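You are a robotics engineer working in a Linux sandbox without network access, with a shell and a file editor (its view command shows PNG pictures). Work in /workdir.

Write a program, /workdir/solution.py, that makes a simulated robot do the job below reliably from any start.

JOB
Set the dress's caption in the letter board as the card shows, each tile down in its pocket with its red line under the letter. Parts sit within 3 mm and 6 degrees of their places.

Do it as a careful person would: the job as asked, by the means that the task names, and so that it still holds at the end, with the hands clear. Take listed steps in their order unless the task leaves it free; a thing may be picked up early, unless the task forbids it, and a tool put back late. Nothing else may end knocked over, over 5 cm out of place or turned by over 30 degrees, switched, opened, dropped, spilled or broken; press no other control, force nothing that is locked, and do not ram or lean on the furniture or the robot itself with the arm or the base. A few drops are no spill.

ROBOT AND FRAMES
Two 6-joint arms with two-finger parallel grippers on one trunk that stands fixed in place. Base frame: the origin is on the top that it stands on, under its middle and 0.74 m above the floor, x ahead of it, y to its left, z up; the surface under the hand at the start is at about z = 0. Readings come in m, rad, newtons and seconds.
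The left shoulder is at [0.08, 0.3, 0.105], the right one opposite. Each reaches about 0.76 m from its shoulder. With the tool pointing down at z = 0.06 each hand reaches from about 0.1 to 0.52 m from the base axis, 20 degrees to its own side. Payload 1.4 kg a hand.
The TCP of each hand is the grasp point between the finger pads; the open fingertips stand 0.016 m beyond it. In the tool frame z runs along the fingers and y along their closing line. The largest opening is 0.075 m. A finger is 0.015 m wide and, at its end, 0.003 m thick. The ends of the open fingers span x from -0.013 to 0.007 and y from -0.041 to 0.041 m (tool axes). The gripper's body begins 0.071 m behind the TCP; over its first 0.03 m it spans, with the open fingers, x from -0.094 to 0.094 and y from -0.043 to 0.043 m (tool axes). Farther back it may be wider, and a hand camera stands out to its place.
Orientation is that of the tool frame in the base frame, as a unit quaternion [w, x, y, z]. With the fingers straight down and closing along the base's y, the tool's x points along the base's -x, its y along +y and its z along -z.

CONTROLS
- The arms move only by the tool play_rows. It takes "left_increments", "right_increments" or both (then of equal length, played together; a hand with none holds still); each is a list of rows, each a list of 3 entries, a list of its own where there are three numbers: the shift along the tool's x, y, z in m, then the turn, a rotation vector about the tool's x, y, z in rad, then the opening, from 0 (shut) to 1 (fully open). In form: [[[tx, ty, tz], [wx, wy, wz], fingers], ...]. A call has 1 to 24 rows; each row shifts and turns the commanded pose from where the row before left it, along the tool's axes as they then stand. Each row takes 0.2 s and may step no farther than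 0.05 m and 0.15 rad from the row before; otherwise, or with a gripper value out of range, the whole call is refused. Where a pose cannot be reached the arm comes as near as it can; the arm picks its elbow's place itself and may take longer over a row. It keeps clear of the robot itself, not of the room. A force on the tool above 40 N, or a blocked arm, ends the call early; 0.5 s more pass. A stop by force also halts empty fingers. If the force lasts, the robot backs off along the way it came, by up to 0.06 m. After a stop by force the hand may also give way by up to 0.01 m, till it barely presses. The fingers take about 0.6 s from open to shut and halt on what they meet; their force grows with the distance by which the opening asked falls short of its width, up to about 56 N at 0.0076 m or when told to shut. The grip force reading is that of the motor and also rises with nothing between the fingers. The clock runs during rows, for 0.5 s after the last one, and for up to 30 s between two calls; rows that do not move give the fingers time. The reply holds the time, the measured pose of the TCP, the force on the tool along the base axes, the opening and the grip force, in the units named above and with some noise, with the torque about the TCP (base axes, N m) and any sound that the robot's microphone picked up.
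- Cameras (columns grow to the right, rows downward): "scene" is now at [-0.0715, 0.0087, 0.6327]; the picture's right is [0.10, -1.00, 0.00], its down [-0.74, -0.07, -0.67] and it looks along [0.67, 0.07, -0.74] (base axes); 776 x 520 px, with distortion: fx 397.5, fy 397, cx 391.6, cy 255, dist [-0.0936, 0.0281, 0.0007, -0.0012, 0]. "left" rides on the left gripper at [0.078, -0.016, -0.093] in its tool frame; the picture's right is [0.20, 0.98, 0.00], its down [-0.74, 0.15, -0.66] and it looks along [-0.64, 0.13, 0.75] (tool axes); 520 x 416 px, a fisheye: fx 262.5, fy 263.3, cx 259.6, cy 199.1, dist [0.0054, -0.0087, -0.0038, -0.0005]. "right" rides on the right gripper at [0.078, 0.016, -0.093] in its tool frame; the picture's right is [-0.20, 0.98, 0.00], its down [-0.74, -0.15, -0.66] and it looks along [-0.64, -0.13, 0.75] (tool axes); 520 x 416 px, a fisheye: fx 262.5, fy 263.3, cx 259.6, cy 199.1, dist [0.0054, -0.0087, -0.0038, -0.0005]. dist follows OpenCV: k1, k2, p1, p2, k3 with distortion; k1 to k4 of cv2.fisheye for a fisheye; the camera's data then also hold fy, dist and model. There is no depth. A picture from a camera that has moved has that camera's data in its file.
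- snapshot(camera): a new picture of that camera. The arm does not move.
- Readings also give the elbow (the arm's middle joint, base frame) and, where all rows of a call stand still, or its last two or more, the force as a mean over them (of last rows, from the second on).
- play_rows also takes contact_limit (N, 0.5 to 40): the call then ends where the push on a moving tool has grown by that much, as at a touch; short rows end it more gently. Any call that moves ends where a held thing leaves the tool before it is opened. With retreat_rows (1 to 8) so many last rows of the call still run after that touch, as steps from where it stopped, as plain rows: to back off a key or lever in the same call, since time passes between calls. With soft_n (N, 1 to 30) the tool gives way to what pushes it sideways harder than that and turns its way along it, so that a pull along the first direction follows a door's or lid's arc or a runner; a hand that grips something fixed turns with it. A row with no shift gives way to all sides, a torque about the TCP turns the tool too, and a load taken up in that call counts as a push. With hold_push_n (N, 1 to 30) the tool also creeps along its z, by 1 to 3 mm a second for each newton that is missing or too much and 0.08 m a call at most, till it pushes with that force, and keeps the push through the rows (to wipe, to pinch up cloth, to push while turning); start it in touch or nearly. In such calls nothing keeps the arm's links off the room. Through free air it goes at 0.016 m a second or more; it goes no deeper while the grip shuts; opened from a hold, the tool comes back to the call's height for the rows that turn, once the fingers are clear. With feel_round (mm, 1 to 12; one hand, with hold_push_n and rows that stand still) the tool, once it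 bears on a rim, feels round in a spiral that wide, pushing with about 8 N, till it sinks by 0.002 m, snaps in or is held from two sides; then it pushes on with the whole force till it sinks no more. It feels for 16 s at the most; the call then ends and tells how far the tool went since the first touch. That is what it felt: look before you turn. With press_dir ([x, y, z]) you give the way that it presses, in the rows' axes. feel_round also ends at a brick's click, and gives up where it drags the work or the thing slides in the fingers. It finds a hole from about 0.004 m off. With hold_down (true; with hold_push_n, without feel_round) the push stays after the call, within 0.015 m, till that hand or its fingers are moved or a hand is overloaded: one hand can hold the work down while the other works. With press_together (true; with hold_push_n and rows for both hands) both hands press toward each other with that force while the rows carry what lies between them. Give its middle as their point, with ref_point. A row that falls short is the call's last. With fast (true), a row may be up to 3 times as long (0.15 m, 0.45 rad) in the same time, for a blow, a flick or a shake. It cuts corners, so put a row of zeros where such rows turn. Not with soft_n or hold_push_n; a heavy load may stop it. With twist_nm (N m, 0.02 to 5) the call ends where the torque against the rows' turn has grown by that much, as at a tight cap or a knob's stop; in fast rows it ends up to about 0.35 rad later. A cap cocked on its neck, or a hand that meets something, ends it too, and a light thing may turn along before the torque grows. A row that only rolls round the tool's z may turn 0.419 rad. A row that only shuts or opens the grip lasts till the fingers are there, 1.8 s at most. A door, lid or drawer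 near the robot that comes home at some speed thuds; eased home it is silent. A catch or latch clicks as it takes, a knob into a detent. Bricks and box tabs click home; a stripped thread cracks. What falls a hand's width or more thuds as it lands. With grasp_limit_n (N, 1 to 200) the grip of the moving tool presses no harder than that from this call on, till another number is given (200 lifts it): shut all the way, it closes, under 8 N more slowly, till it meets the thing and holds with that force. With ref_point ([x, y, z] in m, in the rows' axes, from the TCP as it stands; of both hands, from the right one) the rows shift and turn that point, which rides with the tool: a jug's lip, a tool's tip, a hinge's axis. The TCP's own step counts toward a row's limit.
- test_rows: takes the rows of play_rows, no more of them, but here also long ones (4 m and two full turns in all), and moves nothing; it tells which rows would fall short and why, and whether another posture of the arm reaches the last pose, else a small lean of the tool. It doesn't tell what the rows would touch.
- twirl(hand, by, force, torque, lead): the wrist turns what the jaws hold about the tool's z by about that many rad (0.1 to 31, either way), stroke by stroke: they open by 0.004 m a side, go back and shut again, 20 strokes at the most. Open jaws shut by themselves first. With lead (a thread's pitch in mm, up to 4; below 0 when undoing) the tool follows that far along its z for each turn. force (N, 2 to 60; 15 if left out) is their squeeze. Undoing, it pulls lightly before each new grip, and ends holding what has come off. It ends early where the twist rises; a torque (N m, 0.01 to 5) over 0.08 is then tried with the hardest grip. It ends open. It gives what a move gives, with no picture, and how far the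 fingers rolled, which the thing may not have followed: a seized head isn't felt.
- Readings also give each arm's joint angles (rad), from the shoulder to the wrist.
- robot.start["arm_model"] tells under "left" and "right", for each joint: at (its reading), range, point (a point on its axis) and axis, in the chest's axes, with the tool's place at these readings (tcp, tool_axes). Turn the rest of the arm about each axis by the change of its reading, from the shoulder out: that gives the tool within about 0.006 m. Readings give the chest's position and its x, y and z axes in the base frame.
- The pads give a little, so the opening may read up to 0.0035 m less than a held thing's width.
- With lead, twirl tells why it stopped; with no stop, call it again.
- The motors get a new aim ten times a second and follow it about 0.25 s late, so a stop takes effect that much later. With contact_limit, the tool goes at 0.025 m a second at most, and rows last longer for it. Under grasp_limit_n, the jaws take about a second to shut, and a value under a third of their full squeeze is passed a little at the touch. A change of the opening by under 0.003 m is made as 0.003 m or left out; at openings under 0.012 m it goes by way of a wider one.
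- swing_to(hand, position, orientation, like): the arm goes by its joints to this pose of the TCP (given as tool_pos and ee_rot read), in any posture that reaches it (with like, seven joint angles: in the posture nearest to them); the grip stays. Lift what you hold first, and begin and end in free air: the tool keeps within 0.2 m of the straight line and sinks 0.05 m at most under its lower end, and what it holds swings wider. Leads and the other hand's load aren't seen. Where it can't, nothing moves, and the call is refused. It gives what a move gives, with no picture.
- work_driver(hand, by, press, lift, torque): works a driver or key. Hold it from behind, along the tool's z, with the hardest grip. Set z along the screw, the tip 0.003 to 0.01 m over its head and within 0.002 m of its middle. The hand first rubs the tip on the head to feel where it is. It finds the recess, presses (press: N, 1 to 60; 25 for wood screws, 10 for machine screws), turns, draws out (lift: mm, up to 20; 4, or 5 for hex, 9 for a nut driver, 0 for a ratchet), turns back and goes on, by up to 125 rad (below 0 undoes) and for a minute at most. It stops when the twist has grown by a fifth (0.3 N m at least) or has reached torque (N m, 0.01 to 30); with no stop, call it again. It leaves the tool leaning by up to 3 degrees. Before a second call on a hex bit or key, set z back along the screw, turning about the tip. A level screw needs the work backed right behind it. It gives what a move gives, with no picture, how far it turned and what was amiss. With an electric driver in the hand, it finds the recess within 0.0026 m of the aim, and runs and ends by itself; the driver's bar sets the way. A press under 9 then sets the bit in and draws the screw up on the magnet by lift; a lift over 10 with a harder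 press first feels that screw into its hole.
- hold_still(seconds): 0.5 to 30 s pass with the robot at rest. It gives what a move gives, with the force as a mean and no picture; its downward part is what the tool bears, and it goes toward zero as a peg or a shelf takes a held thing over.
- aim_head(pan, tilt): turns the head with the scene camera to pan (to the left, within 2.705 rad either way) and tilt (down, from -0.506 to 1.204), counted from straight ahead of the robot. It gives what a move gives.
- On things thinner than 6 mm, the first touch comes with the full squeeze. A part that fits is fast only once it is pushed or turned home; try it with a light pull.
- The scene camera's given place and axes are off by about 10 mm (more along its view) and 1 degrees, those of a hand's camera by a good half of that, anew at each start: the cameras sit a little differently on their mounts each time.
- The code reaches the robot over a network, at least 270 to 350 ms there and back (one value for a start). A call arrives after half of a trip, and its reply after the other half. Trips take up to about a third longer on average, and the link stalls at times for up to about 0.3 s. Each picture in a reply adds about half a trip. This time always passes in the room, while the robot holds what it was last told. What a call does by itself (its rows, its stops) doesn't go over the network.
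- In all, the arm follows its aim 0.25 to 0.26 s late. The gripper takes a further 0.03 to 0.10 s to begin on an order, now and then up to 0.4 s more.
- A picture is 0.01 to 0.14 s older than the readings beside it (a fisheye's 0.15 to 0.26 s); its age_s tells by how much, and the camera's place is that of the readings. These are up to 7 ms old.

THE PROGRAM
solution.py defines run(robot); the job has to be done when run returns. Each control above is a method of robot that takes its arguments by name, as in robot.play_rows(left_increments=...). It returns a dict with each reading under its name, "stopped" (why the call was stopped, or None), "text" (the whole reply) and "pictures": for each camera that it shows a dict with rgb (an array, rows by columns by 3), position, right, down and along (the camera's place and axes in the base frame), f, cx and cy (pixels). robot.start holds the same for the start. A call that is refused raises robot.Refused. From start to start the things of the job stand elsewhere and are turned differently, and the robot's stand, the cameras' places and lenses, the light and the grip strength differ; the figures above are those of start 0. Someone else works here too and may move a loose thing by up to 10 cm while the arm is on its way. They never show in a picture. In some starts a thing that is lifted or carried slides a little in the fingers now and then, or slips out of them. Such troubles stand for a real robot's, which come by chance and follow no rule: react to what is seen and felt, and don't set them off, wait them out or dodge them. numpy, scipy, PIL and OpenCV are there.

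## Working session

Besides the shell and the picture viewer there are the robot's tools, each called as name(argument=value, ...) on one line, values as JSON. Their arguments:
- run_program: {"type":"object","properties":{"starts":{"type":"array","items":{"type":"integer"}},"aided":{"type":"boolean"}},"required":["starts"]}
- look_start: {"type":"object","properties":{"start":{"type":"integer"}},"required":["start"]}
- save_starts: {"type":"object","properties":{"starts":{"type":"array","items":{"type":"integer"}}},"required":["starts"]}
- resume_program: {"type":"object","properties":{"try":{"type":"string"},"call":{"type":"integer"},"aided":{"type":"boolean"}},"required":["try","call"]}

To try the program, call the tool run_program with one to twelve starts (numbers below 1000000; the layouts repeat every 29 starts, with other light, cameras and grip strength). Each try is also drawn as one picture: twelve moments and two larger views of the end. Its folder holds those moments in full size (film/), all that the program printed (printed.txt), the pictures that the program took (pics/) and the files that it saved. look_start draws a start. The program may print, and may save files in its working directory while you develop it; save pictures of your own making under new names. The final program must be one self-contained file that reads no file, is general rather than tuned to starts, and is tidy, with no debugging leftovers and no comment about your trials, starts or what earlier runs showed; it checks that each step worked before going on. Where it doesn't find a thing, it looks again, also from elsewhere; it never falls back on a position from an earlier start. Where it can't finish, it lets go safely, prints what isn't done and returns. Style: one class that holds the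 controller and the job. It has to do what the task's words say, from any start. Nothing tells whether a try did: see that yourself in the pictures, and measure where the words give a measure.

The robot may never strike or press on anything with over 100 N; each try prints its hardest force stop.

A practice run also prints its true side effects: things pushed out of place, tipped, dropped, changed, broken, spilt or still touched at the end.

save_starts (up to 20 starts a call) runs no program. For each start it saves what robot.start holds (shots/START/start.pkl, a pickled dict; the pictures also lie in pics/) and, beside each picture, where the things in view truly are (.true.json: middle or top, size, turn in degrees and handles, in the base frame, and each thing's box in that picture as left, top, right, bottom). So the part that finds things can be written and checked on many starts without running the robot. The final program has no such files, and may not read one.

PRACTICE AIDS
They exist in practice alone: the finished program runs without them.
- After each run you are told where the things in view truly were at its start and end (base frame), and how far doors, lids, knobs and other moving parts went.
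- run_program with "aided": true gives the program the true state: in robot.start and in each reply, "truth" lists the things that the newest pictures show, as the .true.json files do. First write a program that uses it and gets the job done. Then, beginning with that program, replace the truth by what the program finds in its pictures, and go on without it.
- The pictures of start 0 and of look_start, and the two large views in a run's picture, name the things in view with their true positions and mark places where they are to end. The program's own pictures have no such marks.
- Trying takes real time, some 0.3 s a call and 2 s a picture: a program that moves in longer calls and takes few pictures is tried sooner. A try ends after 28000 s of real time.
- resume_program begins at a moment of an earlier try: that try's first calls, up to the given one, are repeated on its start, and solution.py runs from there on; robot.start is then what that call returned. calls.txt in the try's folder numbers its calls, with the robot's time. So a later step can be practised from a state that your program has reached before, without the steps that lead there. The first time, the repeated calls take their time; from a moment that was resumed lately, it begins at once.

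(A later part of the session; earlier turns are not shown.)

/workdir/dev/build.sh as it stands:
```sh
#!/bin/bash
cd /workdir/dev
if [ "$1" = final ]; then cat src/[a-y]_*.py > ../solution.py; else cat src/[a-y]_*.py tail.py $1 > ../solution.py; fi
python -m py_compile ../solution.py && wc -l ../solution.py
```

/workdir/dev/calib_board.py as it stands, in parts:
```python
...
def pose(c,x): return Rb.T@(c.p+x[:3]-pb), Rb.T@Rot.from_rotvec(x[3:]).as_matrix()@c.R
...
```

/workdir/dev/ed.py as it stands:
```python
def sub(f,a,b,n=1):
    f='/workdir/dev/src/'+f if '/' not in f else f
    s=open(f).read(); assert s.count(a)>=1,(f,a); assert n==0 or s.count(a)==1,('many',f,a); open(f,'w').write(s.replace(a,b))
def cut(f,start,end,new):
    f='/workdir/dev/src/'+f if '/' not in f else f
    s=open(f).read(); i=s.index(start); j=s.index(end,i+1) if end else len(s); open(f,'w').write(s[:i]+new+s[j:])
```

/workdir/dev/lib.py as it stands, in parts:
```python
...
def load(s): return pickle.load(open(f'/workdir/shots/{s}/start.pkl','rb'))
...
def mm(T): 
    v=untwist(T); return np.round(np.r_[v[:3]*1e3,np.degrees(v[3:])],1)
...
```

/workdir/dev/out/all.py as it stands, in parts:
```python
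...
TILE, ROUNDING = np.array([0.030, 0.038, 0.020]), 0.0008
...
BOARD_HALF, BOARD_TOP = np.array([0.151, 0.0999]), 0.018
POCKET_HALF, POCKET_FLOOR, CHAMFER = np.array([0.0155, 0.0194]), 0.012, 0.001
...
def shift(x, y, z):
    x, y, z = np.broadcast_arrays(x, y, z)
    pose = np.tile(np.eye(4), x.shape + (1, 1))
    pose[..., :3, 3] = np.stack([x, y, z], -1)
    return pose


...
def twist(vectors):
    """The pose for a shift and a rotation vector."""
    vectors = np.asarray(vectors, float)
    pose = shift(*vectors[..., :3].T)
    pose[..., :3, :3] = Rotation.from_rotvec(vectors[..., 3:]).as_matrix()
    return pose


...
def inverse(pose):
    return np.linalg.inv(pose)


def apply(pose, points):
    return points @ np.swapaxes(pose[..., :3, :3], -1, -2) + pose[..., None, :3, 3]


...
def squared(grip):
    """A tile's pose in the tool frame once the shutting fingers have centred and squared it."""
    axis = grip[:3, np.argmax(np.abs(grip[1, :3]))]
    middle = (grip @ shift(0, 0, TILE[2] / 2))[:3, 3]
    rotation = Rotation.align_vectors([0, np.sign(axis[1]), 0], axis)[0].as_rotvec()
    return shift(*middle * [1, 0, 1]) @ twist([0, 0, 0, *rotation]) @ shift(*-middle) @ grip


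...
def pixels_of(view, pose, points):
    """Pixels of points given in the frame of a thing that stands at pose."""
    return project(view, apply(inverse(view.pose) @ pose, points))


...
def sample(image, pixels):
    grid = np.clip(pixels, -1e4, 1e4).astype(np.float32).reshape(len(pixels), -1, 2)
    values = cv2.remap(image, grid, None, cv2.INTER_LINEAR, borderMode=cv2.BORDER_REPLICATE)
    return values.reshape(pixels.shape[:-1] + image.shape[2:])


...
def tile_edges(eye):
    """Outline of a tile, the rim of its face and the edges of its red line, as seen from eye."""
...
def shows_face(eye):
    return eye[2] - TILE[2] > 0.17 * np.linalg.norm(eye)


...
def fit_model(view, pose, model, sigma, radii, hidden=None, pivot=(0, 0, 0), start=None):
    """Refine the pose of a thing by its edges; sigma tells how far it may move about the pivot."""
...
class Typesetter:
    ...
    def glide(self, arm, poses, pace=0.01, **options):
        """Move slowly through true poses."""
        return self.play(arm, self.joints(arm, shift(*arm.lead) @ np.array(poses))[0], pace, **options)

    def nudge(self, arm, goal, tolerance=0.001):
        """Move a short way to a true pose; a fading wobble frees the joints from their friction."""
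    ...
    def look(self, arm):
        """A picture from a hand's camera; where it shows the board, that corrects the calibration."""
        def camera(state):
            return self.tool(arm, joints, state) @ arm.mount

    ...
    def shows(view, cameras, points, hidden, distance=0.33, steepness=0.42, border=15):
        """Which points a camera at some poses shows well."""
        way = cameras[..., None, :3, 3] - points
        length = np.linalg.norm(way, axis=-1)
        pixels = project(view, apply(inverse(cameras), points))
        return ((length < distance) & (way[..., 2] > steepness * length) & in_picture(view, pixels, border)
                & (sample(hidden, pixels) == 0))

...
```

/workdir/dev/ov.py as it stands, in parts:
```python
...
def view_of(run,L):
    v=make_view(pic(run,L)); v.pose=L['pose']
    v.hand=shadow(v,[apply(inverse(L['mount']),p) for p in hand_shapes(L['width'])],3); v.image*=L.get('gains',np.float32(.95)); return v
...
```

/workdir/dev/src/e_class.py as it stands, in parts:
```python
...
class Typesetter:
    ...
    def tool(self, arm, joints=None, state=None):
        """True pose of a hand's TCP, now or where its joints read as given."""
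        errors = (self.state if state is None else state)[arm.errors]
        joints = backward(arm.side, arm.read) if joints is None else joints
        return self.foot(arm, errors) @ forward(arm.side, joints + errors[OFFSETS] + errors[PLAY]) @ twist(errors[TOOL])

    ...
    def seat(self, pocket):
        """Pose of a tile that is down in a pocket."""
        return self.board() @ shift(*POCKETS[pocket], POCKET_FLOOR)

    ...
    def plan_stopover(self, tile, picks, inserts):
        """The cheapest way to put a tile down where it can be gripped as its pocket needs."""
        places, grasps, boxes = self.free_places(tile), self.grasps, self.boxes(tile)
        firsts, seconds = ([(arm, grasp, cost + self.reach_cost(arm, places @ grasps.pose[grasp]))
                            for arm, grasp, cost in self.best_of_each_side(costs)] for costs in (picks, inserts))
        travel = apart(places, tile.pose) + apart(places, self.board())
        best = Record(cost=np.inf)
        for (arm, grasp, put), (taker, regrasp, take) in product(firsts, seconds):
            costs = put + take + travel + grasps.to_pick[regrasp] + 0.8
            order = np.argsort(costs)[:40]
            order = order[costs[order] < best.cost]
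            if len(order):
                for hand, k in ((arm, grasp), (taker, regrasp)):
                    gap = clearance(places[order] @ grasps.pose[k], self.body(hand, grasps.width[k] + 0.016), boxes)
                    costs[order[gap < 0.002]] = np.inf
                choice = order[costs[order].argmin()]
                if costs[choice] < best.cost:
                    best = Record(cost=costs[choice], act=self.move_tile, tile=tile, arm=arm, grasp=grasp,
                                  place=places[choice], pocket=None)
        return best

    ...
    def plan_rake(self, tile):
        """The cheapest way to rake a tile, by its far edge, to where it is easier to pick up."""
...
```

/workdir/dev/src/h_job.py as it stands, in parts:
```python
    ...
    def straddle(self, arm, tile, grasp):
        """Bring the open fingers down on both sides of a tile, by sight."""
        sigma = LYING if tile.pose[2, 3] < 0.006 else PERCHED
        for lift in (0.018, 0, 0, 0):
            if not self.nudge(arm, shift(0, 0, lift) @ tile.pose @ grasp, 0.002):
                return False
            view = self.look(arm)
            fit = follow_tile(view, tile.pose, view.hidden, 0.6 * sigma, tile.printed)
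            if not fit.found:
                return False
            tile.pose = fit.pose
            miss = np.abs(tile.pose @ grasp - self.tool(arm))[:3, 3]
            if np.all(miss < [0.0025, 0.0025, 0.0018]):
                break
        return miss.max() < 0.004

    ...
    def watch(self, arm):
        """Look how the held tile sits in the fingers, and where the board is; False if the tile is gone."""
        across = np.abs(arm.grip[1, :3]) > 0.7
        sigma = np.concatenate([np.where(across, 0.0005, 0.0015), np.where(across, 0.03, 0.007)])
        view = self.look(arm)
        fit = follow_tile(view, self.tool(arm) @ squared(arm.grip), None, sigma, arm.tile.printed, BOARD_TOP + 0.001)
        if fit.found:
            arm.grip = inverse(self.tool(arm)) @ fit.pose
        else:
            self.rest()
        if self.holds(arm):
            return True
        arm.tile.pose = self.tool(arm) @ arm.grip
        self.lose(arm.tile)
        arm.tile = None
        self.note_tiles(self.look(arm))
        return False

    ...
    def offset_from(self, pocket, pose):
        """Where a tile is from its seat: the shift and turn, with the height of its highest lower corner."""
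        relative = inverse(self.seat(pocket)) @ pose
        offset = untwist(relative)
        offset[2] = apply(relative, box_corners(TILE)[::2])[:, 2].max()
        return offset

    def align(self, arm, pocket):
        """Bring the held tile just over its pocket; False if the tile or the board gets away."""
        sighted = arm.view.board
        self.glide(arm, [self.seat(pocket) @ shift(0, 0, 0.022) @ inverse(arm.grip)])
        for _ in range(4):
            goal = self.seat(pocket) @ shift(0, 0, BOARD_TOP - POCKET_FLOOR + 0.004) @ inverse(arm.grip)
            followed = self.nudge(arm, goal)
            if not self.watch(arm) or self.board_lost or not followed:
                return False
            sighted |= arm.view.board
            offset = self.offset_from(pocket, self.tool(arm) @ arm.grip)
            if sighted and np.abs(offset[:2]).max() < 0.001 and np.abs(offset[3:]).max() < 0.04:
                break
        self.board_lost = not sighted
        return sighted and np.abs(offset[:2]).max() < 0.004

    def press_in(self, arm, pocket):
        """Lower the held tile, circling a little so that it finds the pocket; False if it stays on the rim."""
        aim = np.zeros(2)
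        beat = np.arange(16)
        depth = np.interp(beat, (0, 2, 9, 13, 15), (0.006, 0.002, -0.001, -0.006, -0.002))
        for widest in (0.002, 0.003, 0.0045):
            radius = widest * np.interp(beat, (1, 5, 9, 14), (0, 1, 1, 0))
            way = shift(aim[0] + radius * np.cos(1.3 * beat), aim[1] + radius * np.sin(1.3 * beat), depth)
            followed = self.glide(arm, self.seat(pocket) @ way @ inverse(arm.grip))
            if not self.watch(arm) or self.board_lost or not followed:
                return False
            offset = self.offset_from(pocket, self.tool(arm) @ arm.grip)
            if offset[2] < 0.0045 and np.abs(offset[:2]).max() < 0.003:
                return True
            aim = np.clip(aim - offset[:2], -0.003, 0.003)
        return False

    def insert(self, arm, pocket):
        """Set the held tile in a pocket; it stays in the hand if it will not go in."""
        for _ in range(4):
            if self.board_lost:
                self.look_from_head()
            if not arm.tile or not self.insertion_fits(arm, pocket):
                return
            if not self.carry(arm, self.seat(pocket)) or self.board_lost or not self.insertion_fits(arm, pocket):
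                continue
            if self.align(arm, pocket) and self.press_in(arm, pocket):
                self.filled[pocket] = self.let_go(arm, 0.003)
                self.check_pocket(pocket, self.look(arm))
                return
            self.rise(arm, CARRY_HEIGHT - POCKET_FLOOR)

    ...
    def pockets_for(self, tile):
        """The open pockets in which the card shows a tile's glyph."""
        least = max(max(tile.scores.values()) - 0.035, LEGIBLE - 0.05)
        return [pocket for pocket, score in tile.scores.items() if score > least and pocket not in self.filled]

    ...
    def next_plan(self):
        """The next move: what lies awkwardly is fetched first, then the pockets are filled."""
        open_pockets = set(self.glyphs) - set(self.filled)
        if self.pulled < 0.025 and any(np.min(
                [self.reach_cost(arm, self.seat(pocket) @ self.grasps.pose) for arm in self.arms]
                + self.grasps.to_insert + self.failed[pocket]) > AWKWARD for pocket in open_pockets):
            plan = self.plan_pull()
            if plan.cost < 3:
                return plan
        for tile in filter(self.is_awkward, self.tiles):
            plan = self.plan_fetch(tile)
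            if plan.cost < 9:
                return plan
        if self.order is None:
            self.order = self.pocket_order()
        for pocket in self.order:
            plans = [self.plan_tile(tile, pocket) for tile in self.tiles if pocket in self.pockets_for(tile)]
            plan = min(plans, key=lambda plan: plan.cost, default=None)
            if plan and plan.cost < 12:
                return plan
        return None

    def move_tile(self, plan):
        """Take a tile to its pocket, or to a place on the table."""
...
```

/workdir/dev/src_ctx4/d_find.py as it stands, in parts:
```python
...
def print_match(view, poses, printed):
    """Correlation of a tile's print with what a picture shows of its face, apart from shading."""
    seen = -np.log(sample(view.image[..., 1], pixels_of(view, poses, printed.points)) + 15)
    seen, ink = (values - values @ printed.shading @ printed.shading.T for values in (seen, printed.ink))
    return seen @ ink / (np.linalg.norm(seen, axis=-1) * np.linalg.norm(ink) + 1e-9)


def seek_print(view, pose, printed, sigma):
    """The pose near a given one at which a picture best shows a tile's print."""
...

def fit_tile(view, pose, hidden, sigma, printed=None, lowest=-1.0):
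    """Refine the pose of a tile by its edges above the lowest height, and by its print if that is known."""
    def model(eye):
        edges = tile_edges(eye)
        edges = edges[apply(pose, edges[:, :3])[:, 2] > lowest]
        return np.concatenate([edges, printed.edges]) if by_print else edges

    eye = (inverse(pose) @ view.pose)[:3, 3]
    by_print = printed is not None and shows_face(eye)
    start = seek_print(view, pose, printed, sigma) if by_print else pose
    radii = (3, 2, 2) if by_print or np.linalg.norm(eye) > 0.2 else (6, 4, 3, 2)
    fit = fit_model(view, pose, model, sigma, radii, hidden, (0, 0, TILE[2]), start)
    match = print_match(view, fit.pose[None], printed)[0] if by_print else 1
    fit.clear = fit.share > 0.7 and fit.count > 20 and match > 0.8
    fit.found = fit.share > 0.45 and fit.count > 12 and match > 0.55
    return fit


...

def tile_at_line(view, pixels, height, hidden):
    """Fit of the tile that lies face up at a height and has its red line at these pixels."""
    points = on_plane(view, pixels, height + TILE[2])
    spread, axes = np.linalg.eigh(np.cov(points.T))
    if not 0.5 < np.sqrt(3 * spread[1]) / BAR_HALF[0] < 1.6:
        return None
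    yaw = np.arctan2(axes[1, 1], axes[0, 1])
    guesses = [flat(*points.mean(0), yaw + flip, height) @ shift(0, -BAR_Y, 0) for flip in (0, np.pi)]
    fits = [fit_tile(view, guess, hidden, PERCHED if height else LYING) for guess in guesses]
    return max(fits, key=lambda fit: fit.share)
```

View /workdir/dev/out/a.png

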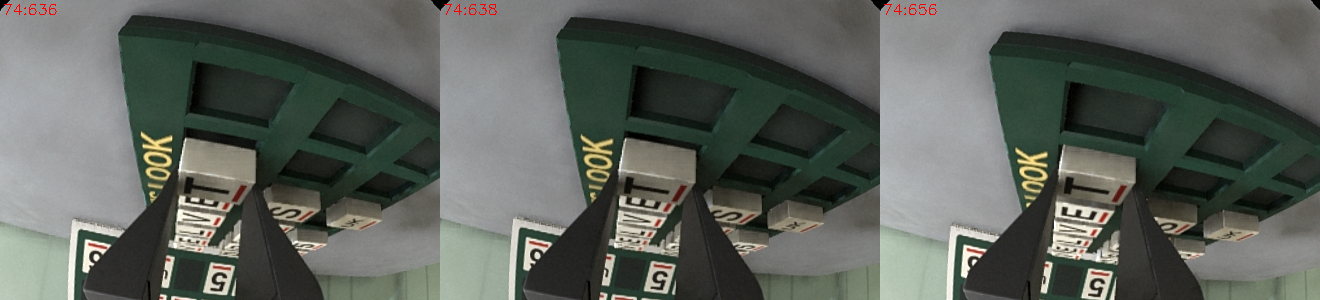

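```bash
cd /workdir/dev && python - <<'E'
from ed import *
cut('d_find.py','def fit_tile(','def tile_at_line','''def side_is_plain(view, pose, lowest):
    """Whether a picture shows one even colour where a tile at pose turns a side to the camera."""
    eye = (inverse(pose) @ view.pose)[:3, 3]
    out = np.sign(eye) * (np.arange(3) == np.argmax(np.abs(eye[:2])))
    points = TILE * [out / 2 + out[[1, 0, 2]] * along + [0, 0, height]
                     for along, height in product(np.linspace(-0.3, 0.3, 7), np.linspace(0.15, 0.85, 7))]
    points = points[apply(pose, points)[:, 2] > min(lowest + 0.002, pose[2, 3] + TILE[2] / 2)]
    dark, light = np.percentile(sample(view.image, pixels_of(view, pose, points)).mean(-1), (10, 90))
    return dark > 0.6 * light


def fit_tile(view, pose, hidden, sigma, printed=None, lowest=-1.0):
    """Refine the pose of a tile by its edges above the lowest height, and by its print if that is known."""
    def model(eye):
        edges = tile_edges(eye)
        edges = edges[apply(pose, edges[:, :3])[:, 2] > lowest]
        return np.concatenate([edges, printed.edges]) if by_print else edges

    eye = (inverse(pose) @ view.pose)[:3, 3]
    by_print = printed is not None and shows_face(eye)
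    start = seek_print(view, pose, printed, sigma) if by_print else pose
    radii = (3, 2, 2) if by_print or np.linalg.norm(eye) > 0.2 else (6, 4, 3, 2)
    fit = fit_model(view, pose, model, sigma, radii, hidden, (0, 0, TILE[2]), start)
    if by_print:
        match = print_match(view, fit.pose[None], printed)[0]
    else:
        match = shows_face(eye) or side_is_plain(view, fit.pose, lowest)
    fit.found = fit.share > 0.45 and fit.count > 12 and match > 0.55
    fit.clear = fit.share > 0.7 and fit.count > 20 and match > 0.8
    fit.faceless = not shows_face(eye)
    return fit


def follow_tile(view, pose, hidden, sigma, printed, lowest=-1.0):
    """Fit of a tile where it is expected or, if it fits much better there, somewhat farther off."""
    best = first = fit_tile(view, pose, hidden, sigma, printed, lowest)
    for step in np.random.default_rng(0).normal(0, 3 * sigma, (14, 6)):
        if best.clear or first.faceless and (first.found or pose[2, 3] < lowest):
            break
        fit = fit_tile(view, pose @ twist(step), hidden, 2 * sigma, printed, lowest)
        if fit.found and fit.count > max(1.2 * first.count * first.found, best.count * best.found):
            best = fit
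    return best


''')
sub('h_job.py','''            if not fit.found:
                return False
            tile.pose = fit.pose
            miss''','''            if fit.found:
                tile.pose = fit.pose
            elif lift or not fit.faceless:
                return False
            miss''')
sub('h_job.py','''            view = self.look(arm)
            fit = follow_tile(view, tile.pose, view.hidden, 0.6 * sigma, tile.printed)
''','''            view = self.look(arm)
            fit = follow_tile(view, tile.pose, view.hidden, 0.6 * sigma, tile.printed, 0 if lift else 0.004)
''')
sub('h_job.py','''by sight."""
        sigma''','''by sight as long as its face shows."""
        sigma''')
sub('h_job.py','0 if lift else 0.004)','-1 if lift else 0.004)')
cut('h_job.py','    def align(','    def insert(','''    def align(self, arm, pocket):
        """Bring the held tile just over its pocket; False if the tile or the board gets away."""
        self.board_vouched = False
        self.glide(arm, [self.seat(pocket) @ shift(0, 0, 0.022) @ inverse(arm.grip)])
        for _ in range(4):
            goal = self.seat(pocket) @ shift(0, 0, BOARD_TOP - POCKET_FLOOR + 0.004) @ inverse(arm.grip)
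            followed = self.nudge(arm, goal)
            if not self.watch(arm) or self.board_lost or not followed:
                return False
            offset = self.offset_from(pocket, self.tool(arm) @ arm.grip)
            if np.abs(offset[:2]).max() < 0.001 and np.abs(offset[3:]).max() < 0.04:
                break
        return np.abs(offset[:2]).max() < 0.004

    def press_in(self, arm, pocket):
        """Lower the held tile, circling a little so that it finds the pocket; False if it stays on the rim.

        The camera judges distance worst along its line of sight, so further goes aim nearer and farther.
        """
        beat, aim = np.arange(17), np.zeros(2)
        depth = np.interp(beat, (0, 1, 3, 10, 14, 16), (0.009, 0.006, 0.002, -0.001, -0.006, -0.002))
        circle = 0.002 * np.interp(beat, (2, 6, 10, 15), (0, 1, 1, 0)) * [np.cos(1.3 * beat), np.sin(1.3 * beat)]
        sight = (inverse(arm.grip) @ arm.mount)[:2, 3]
        for bias in np.outer([0, 0, 0.003, -0.003, 0.0055], sight / np.linalg.norm(sight)):
            way = shift(*circle + (aim + bias)[:, None], depth)
            followed = self.glide(arm, self.seat(pocket) @ way @ inverse(arm.grip))
            if not self.watch(arm) or not followed:
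                return False
            offset = self.offset_from(pocket, self.tool(arm) @ arm.grip)
            if offset[2] < 0.0045 and np.abs(offset[:2]).max() < 0.007:
                return True
            if self.board_lost:
                return False
            aim = np.clip(aim + 0.7 * (bias - offset[:2]), -0.003, 0.003)
        return False

''')
sub('e_class.py','costs[order[gap < 0.002]] = np.inf','costs[order] += np.where(gap > -0.0005, 100 * np.maximum(0.003 - gap, 0), np.inf)')
sub('h_job.py','''            if plan and plan.cost < 12:
                return plan
        return None
''','''            if plan and plan.cost < 12:
                return plan
        rakes = (self.plan_rake(tile) for tile in self.tiles if self.pockets_for(tile) and tile.pose[2, 3] < 0.008)
        return next((plan for plan in rakes if plan.cost < 5), None)
''')
E
cat ov.py | head -12; cat > t1.py <<'E'
from ov import *
run='021_start63'; log=pickle.load(open(f'/workdir/runs/{run}/log.pkl','rb')); by={l['call']:l for l in log}
for run,pairs in [('021_start63',[(148,148),(152,152),(154,152),(156,152),(159,152)]),('021_start74',[(166,160),(168,160),(332,328),(334,328)])]:
  log=pickle.load(open(f'/workdir/runs/{run}/log.pkl','rb')); near=lambda c:min(log,key=lambda l:abs(l['call']-c))
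  for c,g in pairs:
    L=near(c); v=view_of(run,L); grip=near(g)['grip']; across=np.abs(grip[1,:3])>.7
    sigma=np.r_[np.where(across,.0005,.0015),np.where(across,.03,.007)]; P=L['tool']@squared(grip)
    f=follow_tile(v,P,None,sigma,None,BOARD_TOP+.001); print(run,c,f.found,f.clear,round(f.share,2),f.count,mm(inverse(P)@f.pose),side_is_plain(v,P,.019),side_is_plain(v,L['fits'][0],.019))
E
python t1.py
```

```text
from lib import *
_IDX={}
def pic(run,L):
    if run not in _IDX: _IDX[run]=[(f,json.load(open(f))) for f in sorted(glob.glob(f'/workdir/runs/{run}/pics/*.json'),key=lambda f:int(os.path.basename(f).split('_')[0]))]
    f,j=min(_IDX[run],key=lambda x:np.abs(np.array(x[1]['position'])-L['told'][:3,3]).sum()+np.abs(np.array(x[1]['along'])-L['told'][:3,2]).sum()+1e-9*abs(int(os.path.basename(x[0]).split('_')[0])-L['call']))
    j=dict(j); j['rgb']=cv2.imread(f[:-4]+'png')[...,::-1]; return j
def view_of(run,L):
    v=make_view(pic(run,L)); v.pose=L['pose']
    v.hand=shadow(v,[apply(inverse(L['mount']),p) for p in hand_shapes(L['width'])],3); v.image*=L.get('gains',np.float32(.95)); return v
if __name__=='__main__':
    run=sys.argv[1]; mode=sys.argv[2]; log=pickle.load(open(f'/workdir/runs/{run}/log.pkl','rb')); ims=[]
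    for c in map(int,sys.argv[3:]):
021_start63 148 True True 0.76 35 [-0.   0.1  0.   0.1 -0.   0. ] True True
021_start63 152 True True 0.87 40 [ 0.1  0.1 -0.   0.  -0.1 -0. ] True True
021_start63 154 True False 0.83 20 [ 0.  -0.  -0.3  0.2 -0.  -0. ] True False
021_start63 156 True False 0.62 15 [-0.  -0.2 -0.1 -0.2  0.  -0. ] True False
021_start63 159 False False 0.44 11 [-0.  -0.2 -0.1 -0.1  0.  -0. ] True False
021_start74 166 True False 0.61 20 [-0.   0.1  0.2  0.1  0.5 -0. ] True True
021_start74 168 True False 0.59 19 [-0.4 -0.1  0.5  0.   1.1  0. ] True True
021_start74 332 True True 0.81 29 [ 0.7  0.2  0.4  0.  -1.2  0. ] True True
021_start74 334 True True 0.94 34 [ 0.5  0.2  0.1  0.1 -0.6  0. ] True True
```

```bash
cd /workdir/dev && python - <<'E'
from ed import *
sub('d_find.py','points = points[apply(pose, points)[:, 2] > min(lowest + 0.002, pose[2, 3] + TILE[2] / 2)]','points = points[points[:, 2] > min(lowest + 0.002 - pose[2, 3], TILE[2] / 2)]')
E
./build.sh
```

```text
1754 ../solution.py
```

run_program(starts=[99,106])

```text
start 99: the program ran to its end; ended at 1696 s after 847 calls; force stops 0; side effects: none; picture: runs/022_start99/film.png
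truly, at the start (base frame, m): letter board middle [0.522, 0.049, 0.01], turned -92.0 degrees; letter tile middle [0.682, 0.402, 0.01], turned -143.0 degrees; letter tile middle [0.411, -0.154, 0.01], turned -109.0 degrees; letter tile middle [0.39, -0.235, 0.01], turned -61.0 degrees; letter tile middle [0.681, 0.193, 0.01], turned 41.0 degrees; letter tile middle [0.689, -0.031, 0.01], turned -158.0 degrees; letter tile middle [0.466, 0.375, 0.01], turned -62.0 degrees; letter tile middle [0.325, 0.35, 0.01], turned -119.0 degrees; letter tile middle [0.366, 0.121, 0.01], turned 81.0 degrees; letter tile middle [0.364, 0.046, 0.01], turned 174.0 degrees; letter tile middle [0.577, 0.289, 0.01], turned 150.0 degrees; letter tile middle [0.289, -0.147, 0.01], turned 130.0 degrees; letter tile middle [0.295, -0.021, 0.01], turned -169.0 degrees; letter tile middle [0.505, -0.199, 0.01], turned 142.0 degrees; letter tile middle [0.682, -0.227, 0.01], turned 71.0 degrees; letter tile middle [0.687, 0.306, 0.01], turned 23.0 degrees
truly, at the end (base frame, m): letter board middle [0.522, 0.049, 0.01], turned -92.0 degrees; letter tile middle [0.572, 0.047, 0.022], turned -91.0 degrees; letter tile middle [0.574, 0.131, 0.022], turned -92.0 degrees; letter tile middle [0.574, 0.089, 0.022], turned -92.0 degrees; letter tile middle [0.577, 0.173, 0.022], turned -92.0 degrees; letter tile middle [0.656, -0.046, 0.01], turned -154.0 degrees; letter tile middle [0.569, -0.037, 0.022], turned -92.0 degrees; letter tile middle [0.517, 0.175, 0.022], turned -92.0 degrees; letter tile middle [0.514, 0.133, 0.022], turned -92.0 degrees; letter tile middle [0.57, 0.005, 0.022], turned -92.0 degrees; letter tile middle [0.512, 0.049, 0.022], turned -92.0 degrees; letter tile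 middle [0.51, 0.007, 0.022], turned -92.0 degrees; letter tile middle [0.456, 0.177, 0.022], turned -92.0 degrees; letter tile middle [0.453, 0.093, 0.022], turned -92.0 degrees; letter tile middle [0.455, 0.135, 0.022], turned -92.0 degrees; letter tile middle [0.45, 0.009, 0.022], turned -92.0 degrees
Not done: no tile is set in row 2, place 3.
filled 16 calls 847 cpu 113 wall 1500 {'head': 3, 'survey': 4, 'drag': 1, 'lose': 1, 'pick': 22, 'in': 16, 'rest': 3, 'down': 6, 'unfit': 3, 'nopick': 1}

start 106: the program ran to its end; ended at 1234 s after 679 calls; force stops 0; side effects: none; picture: runs/022_start106/film.png
truly, at the start (base frame, m): letter board middle [0.53, 0.05, 0.01], turned -90.0 degrees; letter tile middle [0.529, 0.303, 0.01], turned -46.0 degrees; letter tile middle [0.393, -0.358, 0.01], turned -101.0 degrees; letter tile middle [0.597, -0.172, 0.01], turned -107.0 degrees; letter tile middle [0.396, 0.001, 0.01], turned -87.0 degrees; letter tile middle [0.271, -0.005, 0.01], turned -11.0 degrees; letter tile middle [0.418, 0.239, 0.01], turned -176.0 degrees; letter tile middle [0.313, 0.391, 0.01], turned -114.0 degrees; letter tile middle [0.359, 0.238, 0.01], turned -171.0 degrees; letter tile middle [0.348, 0.1, 0.01], turned 62.0 degrees; letter tile middle [0.409, 0.335, 0.01], turned -102.0 degrees; letter tile middle [0.322, -0.163, 0.01], turned 101.0 degrees; letter tile middle [0.714, -0.154, 0.01], turned 44.0 degrees; letter tile middle [0.478, -0.325, 0.01], turned 116.0 degrees; letter tile middle [0.462, -0.188, 0.01], turned -86.0 degrees; letter tile middle [0.595, 0.361, 0.01], turned 26.0 degrees
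truly, at the end (base frame, m): letter board middle [0.53, 0.05, 0.01], turned -90.0 degrees; letter tile middle [0.58, 0.176, 0.022], turned -91.0 degrees; letter tile middle [0.58, 0.008, 0.022], turned -91.0 degrees; letter tile middle [0.58, 0.091, 0.022], turned -90.0 degrees; letter tile middle [0.58, 0.051, 0.022], turned -90.0 degrees; letter tile middle [0.52, 0.092, 0.022], turned -90.0 degrees; letter tile middle [0.58, -0.034, 0.022], turned -90.0 degrees; letter tile middle [0.52, 0.176, 0.022], turned -90.0 degrees; letter tile middle [0.52, 0.133, 0.022], turned -90.0 degrees; letter tile middle [0.579, 0.134, 0.022], turned -90.0 degrees; letter tile middle [0.52, 0.008, 0.022], turned -89.0 degrees; letter tile middle [0.52, 0.051, 0.022], turned -90.0 degrees; letter tile middle [0.46, 0.176, 0.022], turned -90.0 degrees; letter tile middle [0.46, 0.134, 0.022], turned -90.0 degrees; letter tile middle [0.46, 0.092, 0.022], turned -90.0 degrees; letter tile middle [0.459, 0.008, 0.022], turned -90.0 degrees
filled 17 calls 679 cpu 74 wall 1107 {'head': 2, 'survey': 1, 'pick': 24, 'in': 17, 'down': 7, 'rest': 2, 'inspect': 1}
```

```bash
cd /workdir/dev; ls; wc -l src/*.py; cat sm.sh; cat rs.py; ls /workdir
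```

```text
a1.py
a2.py
a3.py
a4.py
a5.py
a6.py
base_exp.py
build.sh
calib_board.py
cap.py
cb3.py
cb4.py
e1.py
ed.py
f1.py
f2.py
hv.py
kin0.py
lib.py
mkviews.py
mont.py
out
ov.py
ov2.py
p1.py
p2.py
p3.py
q1.py
q10.py
q2.py
q3.py
q4.py
q5.py
q6.py
q7.py
q8.py
q9.py
reach.py
rs.py
show.py
sm.sh
src
src_ctx4
src_v1
t1.py
t2.py
t3.py
t4.py
t5.py
t6.py
t7.py
t8.py
tail.py
v0.py
x_fric.py
   61 src/a_head.py
  176 src/b_geom.py
  281 src/c_cam.py
  198 src/d_find.py
  228 src/e_class.py
  151 src/f_move.py
  237 src/g_see.py
  340 src/h_job.py
 1672 total
#!/bin/bash
grep -E "PICK|DRAG|PULL|picked False|INSERT .* False|STOPPED|MISHAP|TRAVEL|LOSE|HEAD|SURVEY|BAD|DROP|TEXT|REFUSED|CAL|press False|align False" /workdir/runs/$1/trace.txt | sed -E 's/\.[0-9]([] ])/\1/g; s/ +/ /g; s/ inc-?0 / /; s/ w3[08]//' | cut -c1-${2:-110}
from p1 import *
def restore(run,call):
    s=int(run.split('start')[1]); log=pickle.load(open(f'/workdir/runs/{run}/log.pkl','rb')); L=min(log,key=lambda l:abs(l['call']-call))
    J=Typesetter(Record(start=load(s%29))); J.state=L['state']; J.card=Record(told=L['card']@inverse(twist(J.state[HEAD])),relative=np.eye(4))
    J.glyphs={p:0 for p in [0,1,2,3,4,5,7,8,9,10,11,14,15,16,18,19,20]}; J.filled={p:0 for p in L['filled']}
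    J.tiles=[Record(pose=T,failed=np.zeros(J.failed.shape[1:])) for T in L['tiles']]; return J,log,L
__pycache__
dev
pics
runs
shots
solution.py
start0
```

```bash
cd /workdir/dev; cat src/a_head.py; cat src/e_class.py
```

```text
"""Set the caption that the card shows in the letter board, tile by tile.

The head camera finds the board and reads the card.  The hand cameras find and read the tiles,
calibrate the arms against the board, and guide every grasp and every insertion.
"""
from contextlib import suppress
from itertools import combinations, product
from types import SimpleNamespace as Record

import cv2
import numpy as np
from scipy import ndimage
from scipy.optimize import linear_sum_assignment
from scipy.spatial.transform import Rotation

# The things, in metres.  Their frames lie in the middle of the underside, with x along the
# writing and y toward its top.
TILE, ROUNDING = np.array([0.030, 0.038, 0.020]), 0.0008
BAR_Y, BAR_HALF = -0.0134, np.array([0.0110, 0.0016])
BOARD_HALF, BOARD_TOP = np.array([0.151, 0.0999]), 0.018
POCKET_HALF, POCKET_FLOOR, CHAMFER = np.array([0.0155, 0.0194]), 0.012, 0.001
POCKETS = np.array([[0.042 * (column - 3), 0.0497 - 0.060 * row]
                    for row in range(3) for column in range(7)])

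# The card.  Its frame lies in the middle of its green panel, where the board is drawn enlarged.
PANEL_HALF, CARD_BORDER, CARD_STAND = np.array([0.199, 0.1385]), 0.014, 0.12
CELLS = np.array([[0.0547 * (column - 3), 0.0585 - 0.0763 * row] for row in range(3) for column in range(7)])
CELL_SCALE = np.array([1.58, 1.66])

# The arms.
SIDES = {"left": 1, "right": -1}
UPPER_ARM, FOREARM, WRIST, HAND = 0.264, (0.245, 0.060), 0.074, (0.1663, 0.0, -0.044)
JOINT_RANGE = np.array([[-2.58, 2.58], [-1.536, 2.059], [0.46, 3.054],
                        [-1.536, 1.536], [-1.536, 1.536], [-2.059, 2.059]])
ELBOW_GIVE = np.array([0, 0, 0.1, 0, 0, 0])
FULL_OPENING = 0.075
FINGER_OUTLINE = np.array([[0.0139, 0.0155, -0.0486], [0.0098, 0.0057, -0.0142], [0.0071, 0.0026, 0.016],
                           [0.0071, 0.0, 0.016], [-0.0062, 0.0, 0.016], [-0.0429, 0.0, -0.0376]])

GRIP_FORCE = 25
TIP_HEIGHT = 0.0095  # of the fingertips over the underside of a held tile
CARRY_HEIGHT = 0.046  # of a carried tile over the table
BOARD_PULL = 0.05  # how far the fingertips go to pull the board nearer, which moves it a centimetre less
AWKWARD = 2.2  # cost of a grasp from which it pays to bring the thing nearer first

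# Spread of the errors that are calibrated.  For an arm: the joints' offsets, their play, the place
# of its foot, and the pose of its tool.  Then the pose of the head's camera, and that of the board.
OFFSETS, PLAY, FOOT, TOOL = slice(0, 6), slice(6, 12), slice(12, 15), slice(15, 21)
HEAD, BOARD = slice(42, 48), slice(48, 51)
ARM_SPREAD = np.append([0.012, 0.01, 0.016, 0.05, 0.025, 0.045], np.repeat([0.0025, 0.004, 0.0025, 0.0007, 0.007], 3))
SPREAD = np.concatenate([ARM_SPREAD, ARM_SPREAD, [0.007, 0.007, 0.012] + [0.012] * 3, [0.1, 0.1, 0.5]])

# How far a tile may be from a first guess, in shift and turn: on the table, on something else, in a pocket.
LYING = np.array([0.004, 0.004, 0.002, 0.005, 0.005, 0.06])
PERCHED = np.array([0.004, 0.004, 0.004, 0.1, 0.1, 0.1])
SEATED = np.array([0.001, 0.001, 0.0015, 0.03, 0.03, 0.02])

LEGIBLE = 0.9  # likeness to a glyph of the card from which a tile counts as read

# What an edge of a model looks like, going inward.
GREENER, DARKER, CREAMIER, DIFFERENT = range(4)


# ---------------------------------------------------------------- the controller and the job

class Typesetter:
    """Drives both arms and sets the caption."""

    def __init__(self, robot):
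        self.robot = robot
        self.arms = [Record(name=name, side=side, number=k, errors=slice(21 * k, 21 * k + 21), opening=FULL_OPENING,
                            lead=np.zeros(3), mount=None, gains=None, view=None, tile=None, grip=None, parked=False)
                     for k, (name, side) in enumerate(SIDES.items())]
        self.state, self.covariance = np.zeros(len(SPREAD)), np.diag(SPREAD ** 2)
        self.grasps = grasp_table()
        self.hand, self.parting = hand_points()
        self.card, self.glyphs = None, {}
        self.tiles, self.filled = [], {}
        self.failed = np.zeros((len(POCKETS), 2, len(self.grasps.pose)))
        self.board_lost, self.board_vouched, self.pulled = True, False, 0.0
        self.order, self.hauls, self.mishaps = None, [], 0
        self.spots = face_grid([0.36, 0.56], 0.03, TILE[2]).reshape(-1, 3) + [0.46, 0, 0]
        self.unseen = np.ones(len(self.spots), bool)
        self.take_readings(robot.start)
        for arm in self.arms:
            arm.command, arm.home = arm.read, backward(arm.side, arm.read)
            arm.told_mount = inverse(arm.read) @ make_view(robot.start["pictures"][arm.name]).told

    # ------------------------------------------------------------ where things truly are

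    def take_readings(self, reply):
        for arm in self.arms:
            arm.read = shift(*reply[arm.name + "_tool_pos"])
            arm.read[:3, :3] = Rotation.from_quat(np.roll(reply[arm.name + "_ee_rot"], -1)).as_matrix()
            arm.width = reply[arm.name + "_gripper_width"]

    @staticmethod
    def foot(arm, errors):
        """Shift of a whole arm; the readings of its hand's place are nearly true in the posture at the start."""
        read, true = forward(arm.side, [arm.home, arm.home + errors[OFFSETS]])[:, :3, 3]
        return shift(*errors[FOOT] + read - true)

    def tool(self, arm, joints=None, state=None):
        """True pose of a hand's TCP, now or where its joints read as given."""
        errors = (self.state if state is None else state)[arm.errors]
        joints = backward(arm.side, arm.read) if joints is None else joints
        return self.foot(arm, errors) @ forward(arm.side, joints + errors[OFFSETS] + errors[PLAY]) @ twist(errors[TOOL])

    def joints(self, arm, poses):
        """What the joints read at true poses of the TCP, and how far they and their readings stay within range."""
        errors = self.state[arm.errors]
        read = backward(arm.side, inverse(self.foot(arm, errors)) @ poses @ inverse(twist(errors[TOOL])))
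        read = read - errors[OFFSETS] - errors[PLAY]
        return read, np.minimum(room_in_range(read), room_in_range(backward(arm.side, poses) + ELBOW_GIVE))

    def board(self, state=None):
        return flat(*(self.state if state is None else state)[BOARD])

    def card_pose(self):
        return self.card.told @ twist(self.state[HEAD]) @ self.card.relative

    def seat(self, pocket):
        """Pose of a tile that is down in a pocket."""
        return self.board() @ shift(*POCKETS[pocket], POCKET_FLOOR)

    def boxes(self, without=None, filled=None):
        """What a hand has to keep off."""
        boxes = [(shift(0.06, 0.3 * side, 0), size) for side in (1, -1)
                 for size in ([0.085, 0.085, 0.16], [0.1, 0.24, 0.025])]
        if self.card:
            boxes += [(self.card_pose() @ shift(0, 0, -CARD_STAND), [*2 * (PANEL_HALF + CARD_BORDER), CARD_STAND + 0.005]),
                      (self.board(), [*2 * BOARD_HALF, BOARD_TOP])]
        boxes += [(self.seat(pocket), TILE) for pocket in (self.filled if filled is None else filled)]
        return boxes + [(tile.pose, TILE) for tile in self.tiles if tile is not without]

    def body(self, arm, opening):
        """Points on a hand and its camera, for one opening or for several."""
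        hand = self.hand + np.multiply.outer(opening, self.parting)
        camera = camera_points(arm.side)
        return np.concatenate([hand, np.broadcast_to(camera, hand.shape[:-2] + camera.shape)], -2)

    # ------------------------------------------------------------ planning

    def reach_cost(self, arm, poses):
        """Cost of the postures for poses of the tool and for lifting from them."""
        joints, room = self.joints(arm, poses)
        room = np.minimum(room, self.joints(arm, shift(0, 0, 0.018) @ poses)[1])
        inside = (room > 0.04) & (poses[..., 1, 3] * arm.side > -np.minimum(0.5 * poses[..., 0, 3] + 0.03, 0.22))
        return np.where(inside, 3 * np.maximum(0.2 - room, 0) + 1.5 * np.maximum(0.8 - joints[..., 2], 0), np.inf)

    def hold_costs(self, pose, costs, gap, boxes):
        """Cost of each grasp of each arm on a tile at pose; infinite where it does not reach or fit."""
        poses = pose @ self.grasps.pose
        costs = costs + [self.reach_cost(arm, poses) for arm in self.arms]
        for arm, cost in zip(self.arms, costs):
            able = np.flatnonzero(np.isfinite(cost))
            for some in np.array_split(able[np.argsort(cost[able])], len(able) // 250 + 1):
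                if len(some) and cost[some[0]] > cost.min() + 1.5:
                    cost[some] = np.inf
                    continue
                room = clearance(poses[some], self.body(arm, self.grasps.width[some] + 2 * gap), boxes)
                cost[some] += np.where(room > 0, 150 * np.maximum(0.003 - room, 0), np.inf)
        return costs

    def pick_costs(self, tile, filled=None):
        return self.hold_costs(tile.pose, self.grasps.to_pick + tile.failed, 0.004, self.boxes(tile, filled))

    def insert_costs(self, pocket, tile=None, filled=None):
        costs = self.grasps.to_insert + self.failed[pocket]
        return self.hold_costs(self.seat(pocket), costs, 0.002, self.boxes(tile, filled))

    def blame(self, failed, plan, weight=1.0):
        """Make a plan's grasp, and those like it, dearer after it has failed."""
        grasps = self.grasps
        alike = np.linalg.norm(grasps.pose - grasps.pose[plan.grasp], axis=(1, 2)) < 0.15
        failed[plan.arm.number] += weight * (0.5 * alike + 0.5 * (grasps.quarter == grasps.quarter[plan.grasp]))

    def free_places(self, tile):
        """Poses on the table where a tile can be put down to be gripped anew."""
        spots = self.spots[(self.spots[:, 0] < 0.6) & (np.abs(self.spots[:, 1]) < 0.45)]
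        for box in self.boxes(tile):
            spots = spots[distance_to(box, spots) > 0.042]
        return flat(spots[:, :1], spots[:, 1:2], np.arange(12) * np.pi / 6).reshape(-1, 4, 4)

    def best_of_each_side(self, costs):
        """For each arm and each side of the tile, the cheapest grasp: arm, grasp and cost."""
        for number, quarter in product(range(2), range(4)):
            row = np.where(self.grasps.quarter == quarter, costs[number], np.inf)
            if np.isfinite(row.min()):
                yield self.arms[number], row.argmin(), row.min()

    def plan_stopover(self, tile, picks, inserts):
        """The cheapest way to put a tile down where it can be gripped as its pocket needs."""
        places, grasps, boxes = self.free_places(tile), self.grasps, self.boxes(tile)
        firsts, seconds = ([(arm, grasp, cost + self.reach_cost(arm, places @ grasps.pose[grasp]))
                            for arm, grasp, cost in self.best_of_each_side(costs)] for costs in (picks, inserts))
        travel = apart(places, tile.pose) + apart(places, self.board())
        best = Record(cost=np.inf)
        for (arm, grasp, put), (taker, regrasp, take) in product(firsts, seconds):
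            costs = put + take + travel + grasps.to_pick[regrasp] + 0.8
            order = np.argsort(costs)[:40]
            order = order[costs[order] < best.cost]
            if len(order):
                for hand, k in ((arm, grasp), (taker, regrasp)):
                    gap = clearance(places[order] @ grasps.pose[k], self.body(hand, grasps.width[k] + 0.016), boxes)
                    costs[order] += np.where(gap > -0.0005, 100 * np.maximum(0.003 - gap, 0), np.inf)
                choice = order[costs[order].argmin()]
                if costs[choice] < best.cost:
                    best = Record(cost=costs[choice], act=self.move_tile, tile=tile, arm=arm, grasp=grasp,
                                  place=places[choice], pocket=None)
        return best

    def plan_haul(self, point, way, angles, boxes, sunk=0.0):
        """The cheapest way to hook shut fingertips in at a point and draw them along a way."""
        heading, tilt, roll = np.radians(list(product(*angles))).T
        poses = aimed(heading + np.arctan2(-way[1], -way[0]), tilt, roll)
        tips = apply(poses, self.hand[self.hand[:, 2] > 0.015])
        poses = shift(*(point - np.column_stack([tips[..., :2].mean(1), tips[..., 2].min(1)])).T) @ poses
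        steps = [shift(*share * way) @ poses for share in np.linspace(0, 1, 4)]
        best, effort = Record(cost=np.inf), 0.5 * tilt ** 2 + np.abs(heading)
        for tried in self.hauls:
            effort += (apart(poses, tried) < 0.025) * (0.4 + (np.linalg.norm(poses - tried, axis=(1, 2)) < 0.3))
        for arm in self.arms:
            costs = effort + np.max([self.reach_cost(arm, step) for step in steps], 0)
            for step in steps if costs.min() < best.cost else []:
                room = clearance(shift(0, 0, sunk) @ step, self.body(arm, 0), boxes)
                costs += np.where(room > 0, 30 * np.maximum(0.005 - room, 0), np.inf)
            if costs.min() < best.cost:
                best = Record(cost=costs.min(), arm=arm, touch=poses[costs.argmin()], way=way)
        return best

    def plan_rake(self, tile):
        """The cheapest way to rake a tile, by its far edge, to where it is easier to pick up."""
        best, boxes, middle = Record(cost=np.inf), self.boxes(tile), tile.pose[:3, 3] + [0, 0, TILE[2] / 2]
        for length, heading in product((0.03, 0.05, 0.08), np.radians(np.arange(110, 251, 10))):
            along = np.array([np.cos(heading), np.sin(heading), 0])
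            room = np.min([distance_to(box, middle + np.outer(np.linspace(0, length, 6), along)) for box in boxes], 0)
            if room[1:].min() < min(room[0], 0.025):
                continue
            square = np.abs(along @ tile.pose[:3, :2])
            behind = middle - along * (0.008 + 1 / (square / (TILE[:2] / 2)).max())
            plan = self.plan_haul(behind, length * along, [(-15, 0, 15), range(20, 66, 5), (0, -90, 90)], boxes)
            plan.cost += 0.5 + 4 * length + square.min()
            if plan.cost < best.cost:
                plan.cost += self.hold_costs(shift(*plan.way) @ tile.pose, self.grasps.to_pick, 0.004, boxes).min()
                best = min(best, plan, key=lambda plan: plan.cost)
        best.act, best.tile = self.rake_tile, tile
        return best

    def plan_pull(self):
        """The cheapest way to pull the board nearer by one of its empty pockets."""
        plans, way = [], np.array([self.pulled - BOARD_PULL, 0, 0])
        for pocket in set(range(len(POCKETS))) - set(self.filled):
            plan = self.plan_haul(self.seat(pocket)[:3, 3], way, [range(-60, 61, 20), (-12, -6, 0), [0]],
                                  self.boxes(), BOARD_TOP - POCKET_FLOOR + 0.006)
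            ahead, aside = (self.board() - self.seat(pocket))[:2, 3]
            plan.cost, plan.act, plan.pocket = plan.cost + 15 * abs(aside) - 3 * ahead, self.pull_board, pocket
            plans.append(plan)
        return min(plans, key=lambda plan: plan.cost)

    def plan_fetch(self, tile):
        """The cheapest way to get a tile from an awkward place to a handy one."""
        picks = self.pick_costs(tile)
        plan = self.plan_stopover(tile, picks, np.array([self.grasps.to_insert] * 2))
        if picks.min() > AWKWARD and tile.pose[2, 3] < 0.008:
            rake = self.plan_rake(tile)
            return rake if rake.cost < picks.min() else plan
        return plan

    def plan_tile(self, tile, pocket):
        """The cheapest next move that brings a tile toward a pocket."""
        picks, inserts = self.pick_costs(tile), self.insert_costs(pocket, tile)
        costs = picks + inserts
        number, grasp = np.unravel_index(costs.argmin(), costs.shape)
        direct = Record(cost=costs.min(), act=self.move_tile, tile=tile, arm=self.arms[number], grasp=grasp,
                        place=levelled(tile.pose), pocket=pocket)
        if direct.cost <= picks.min() + inserts.min() + 1.0:
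            return direct
        return min(direct, self.plan_stopover(tile, picks, inserts), key=lambda plan: plan.cost)

    def pocket_order(self):
        """The open pockets, so that none is walled in by those before it."""
        left, order = set(self.glyphs) - set(self.filled), []
        while left:
            costs = {pocket: self.insert_costs(pocket, filled={*self.filled, *left} - {pocket}).min() for pocket in left}
            easy = sorted(left, key=lambda pocket: (costs[pocket], self.seat(pocket)[0, 3]))
            easy = [pocket for pocket in easy if pocket == easy[0] or costs[pocket] < costs[easy[0]] + 0.3]
            left, order = left - set(easy), order + easy
        return order[::-1]
```

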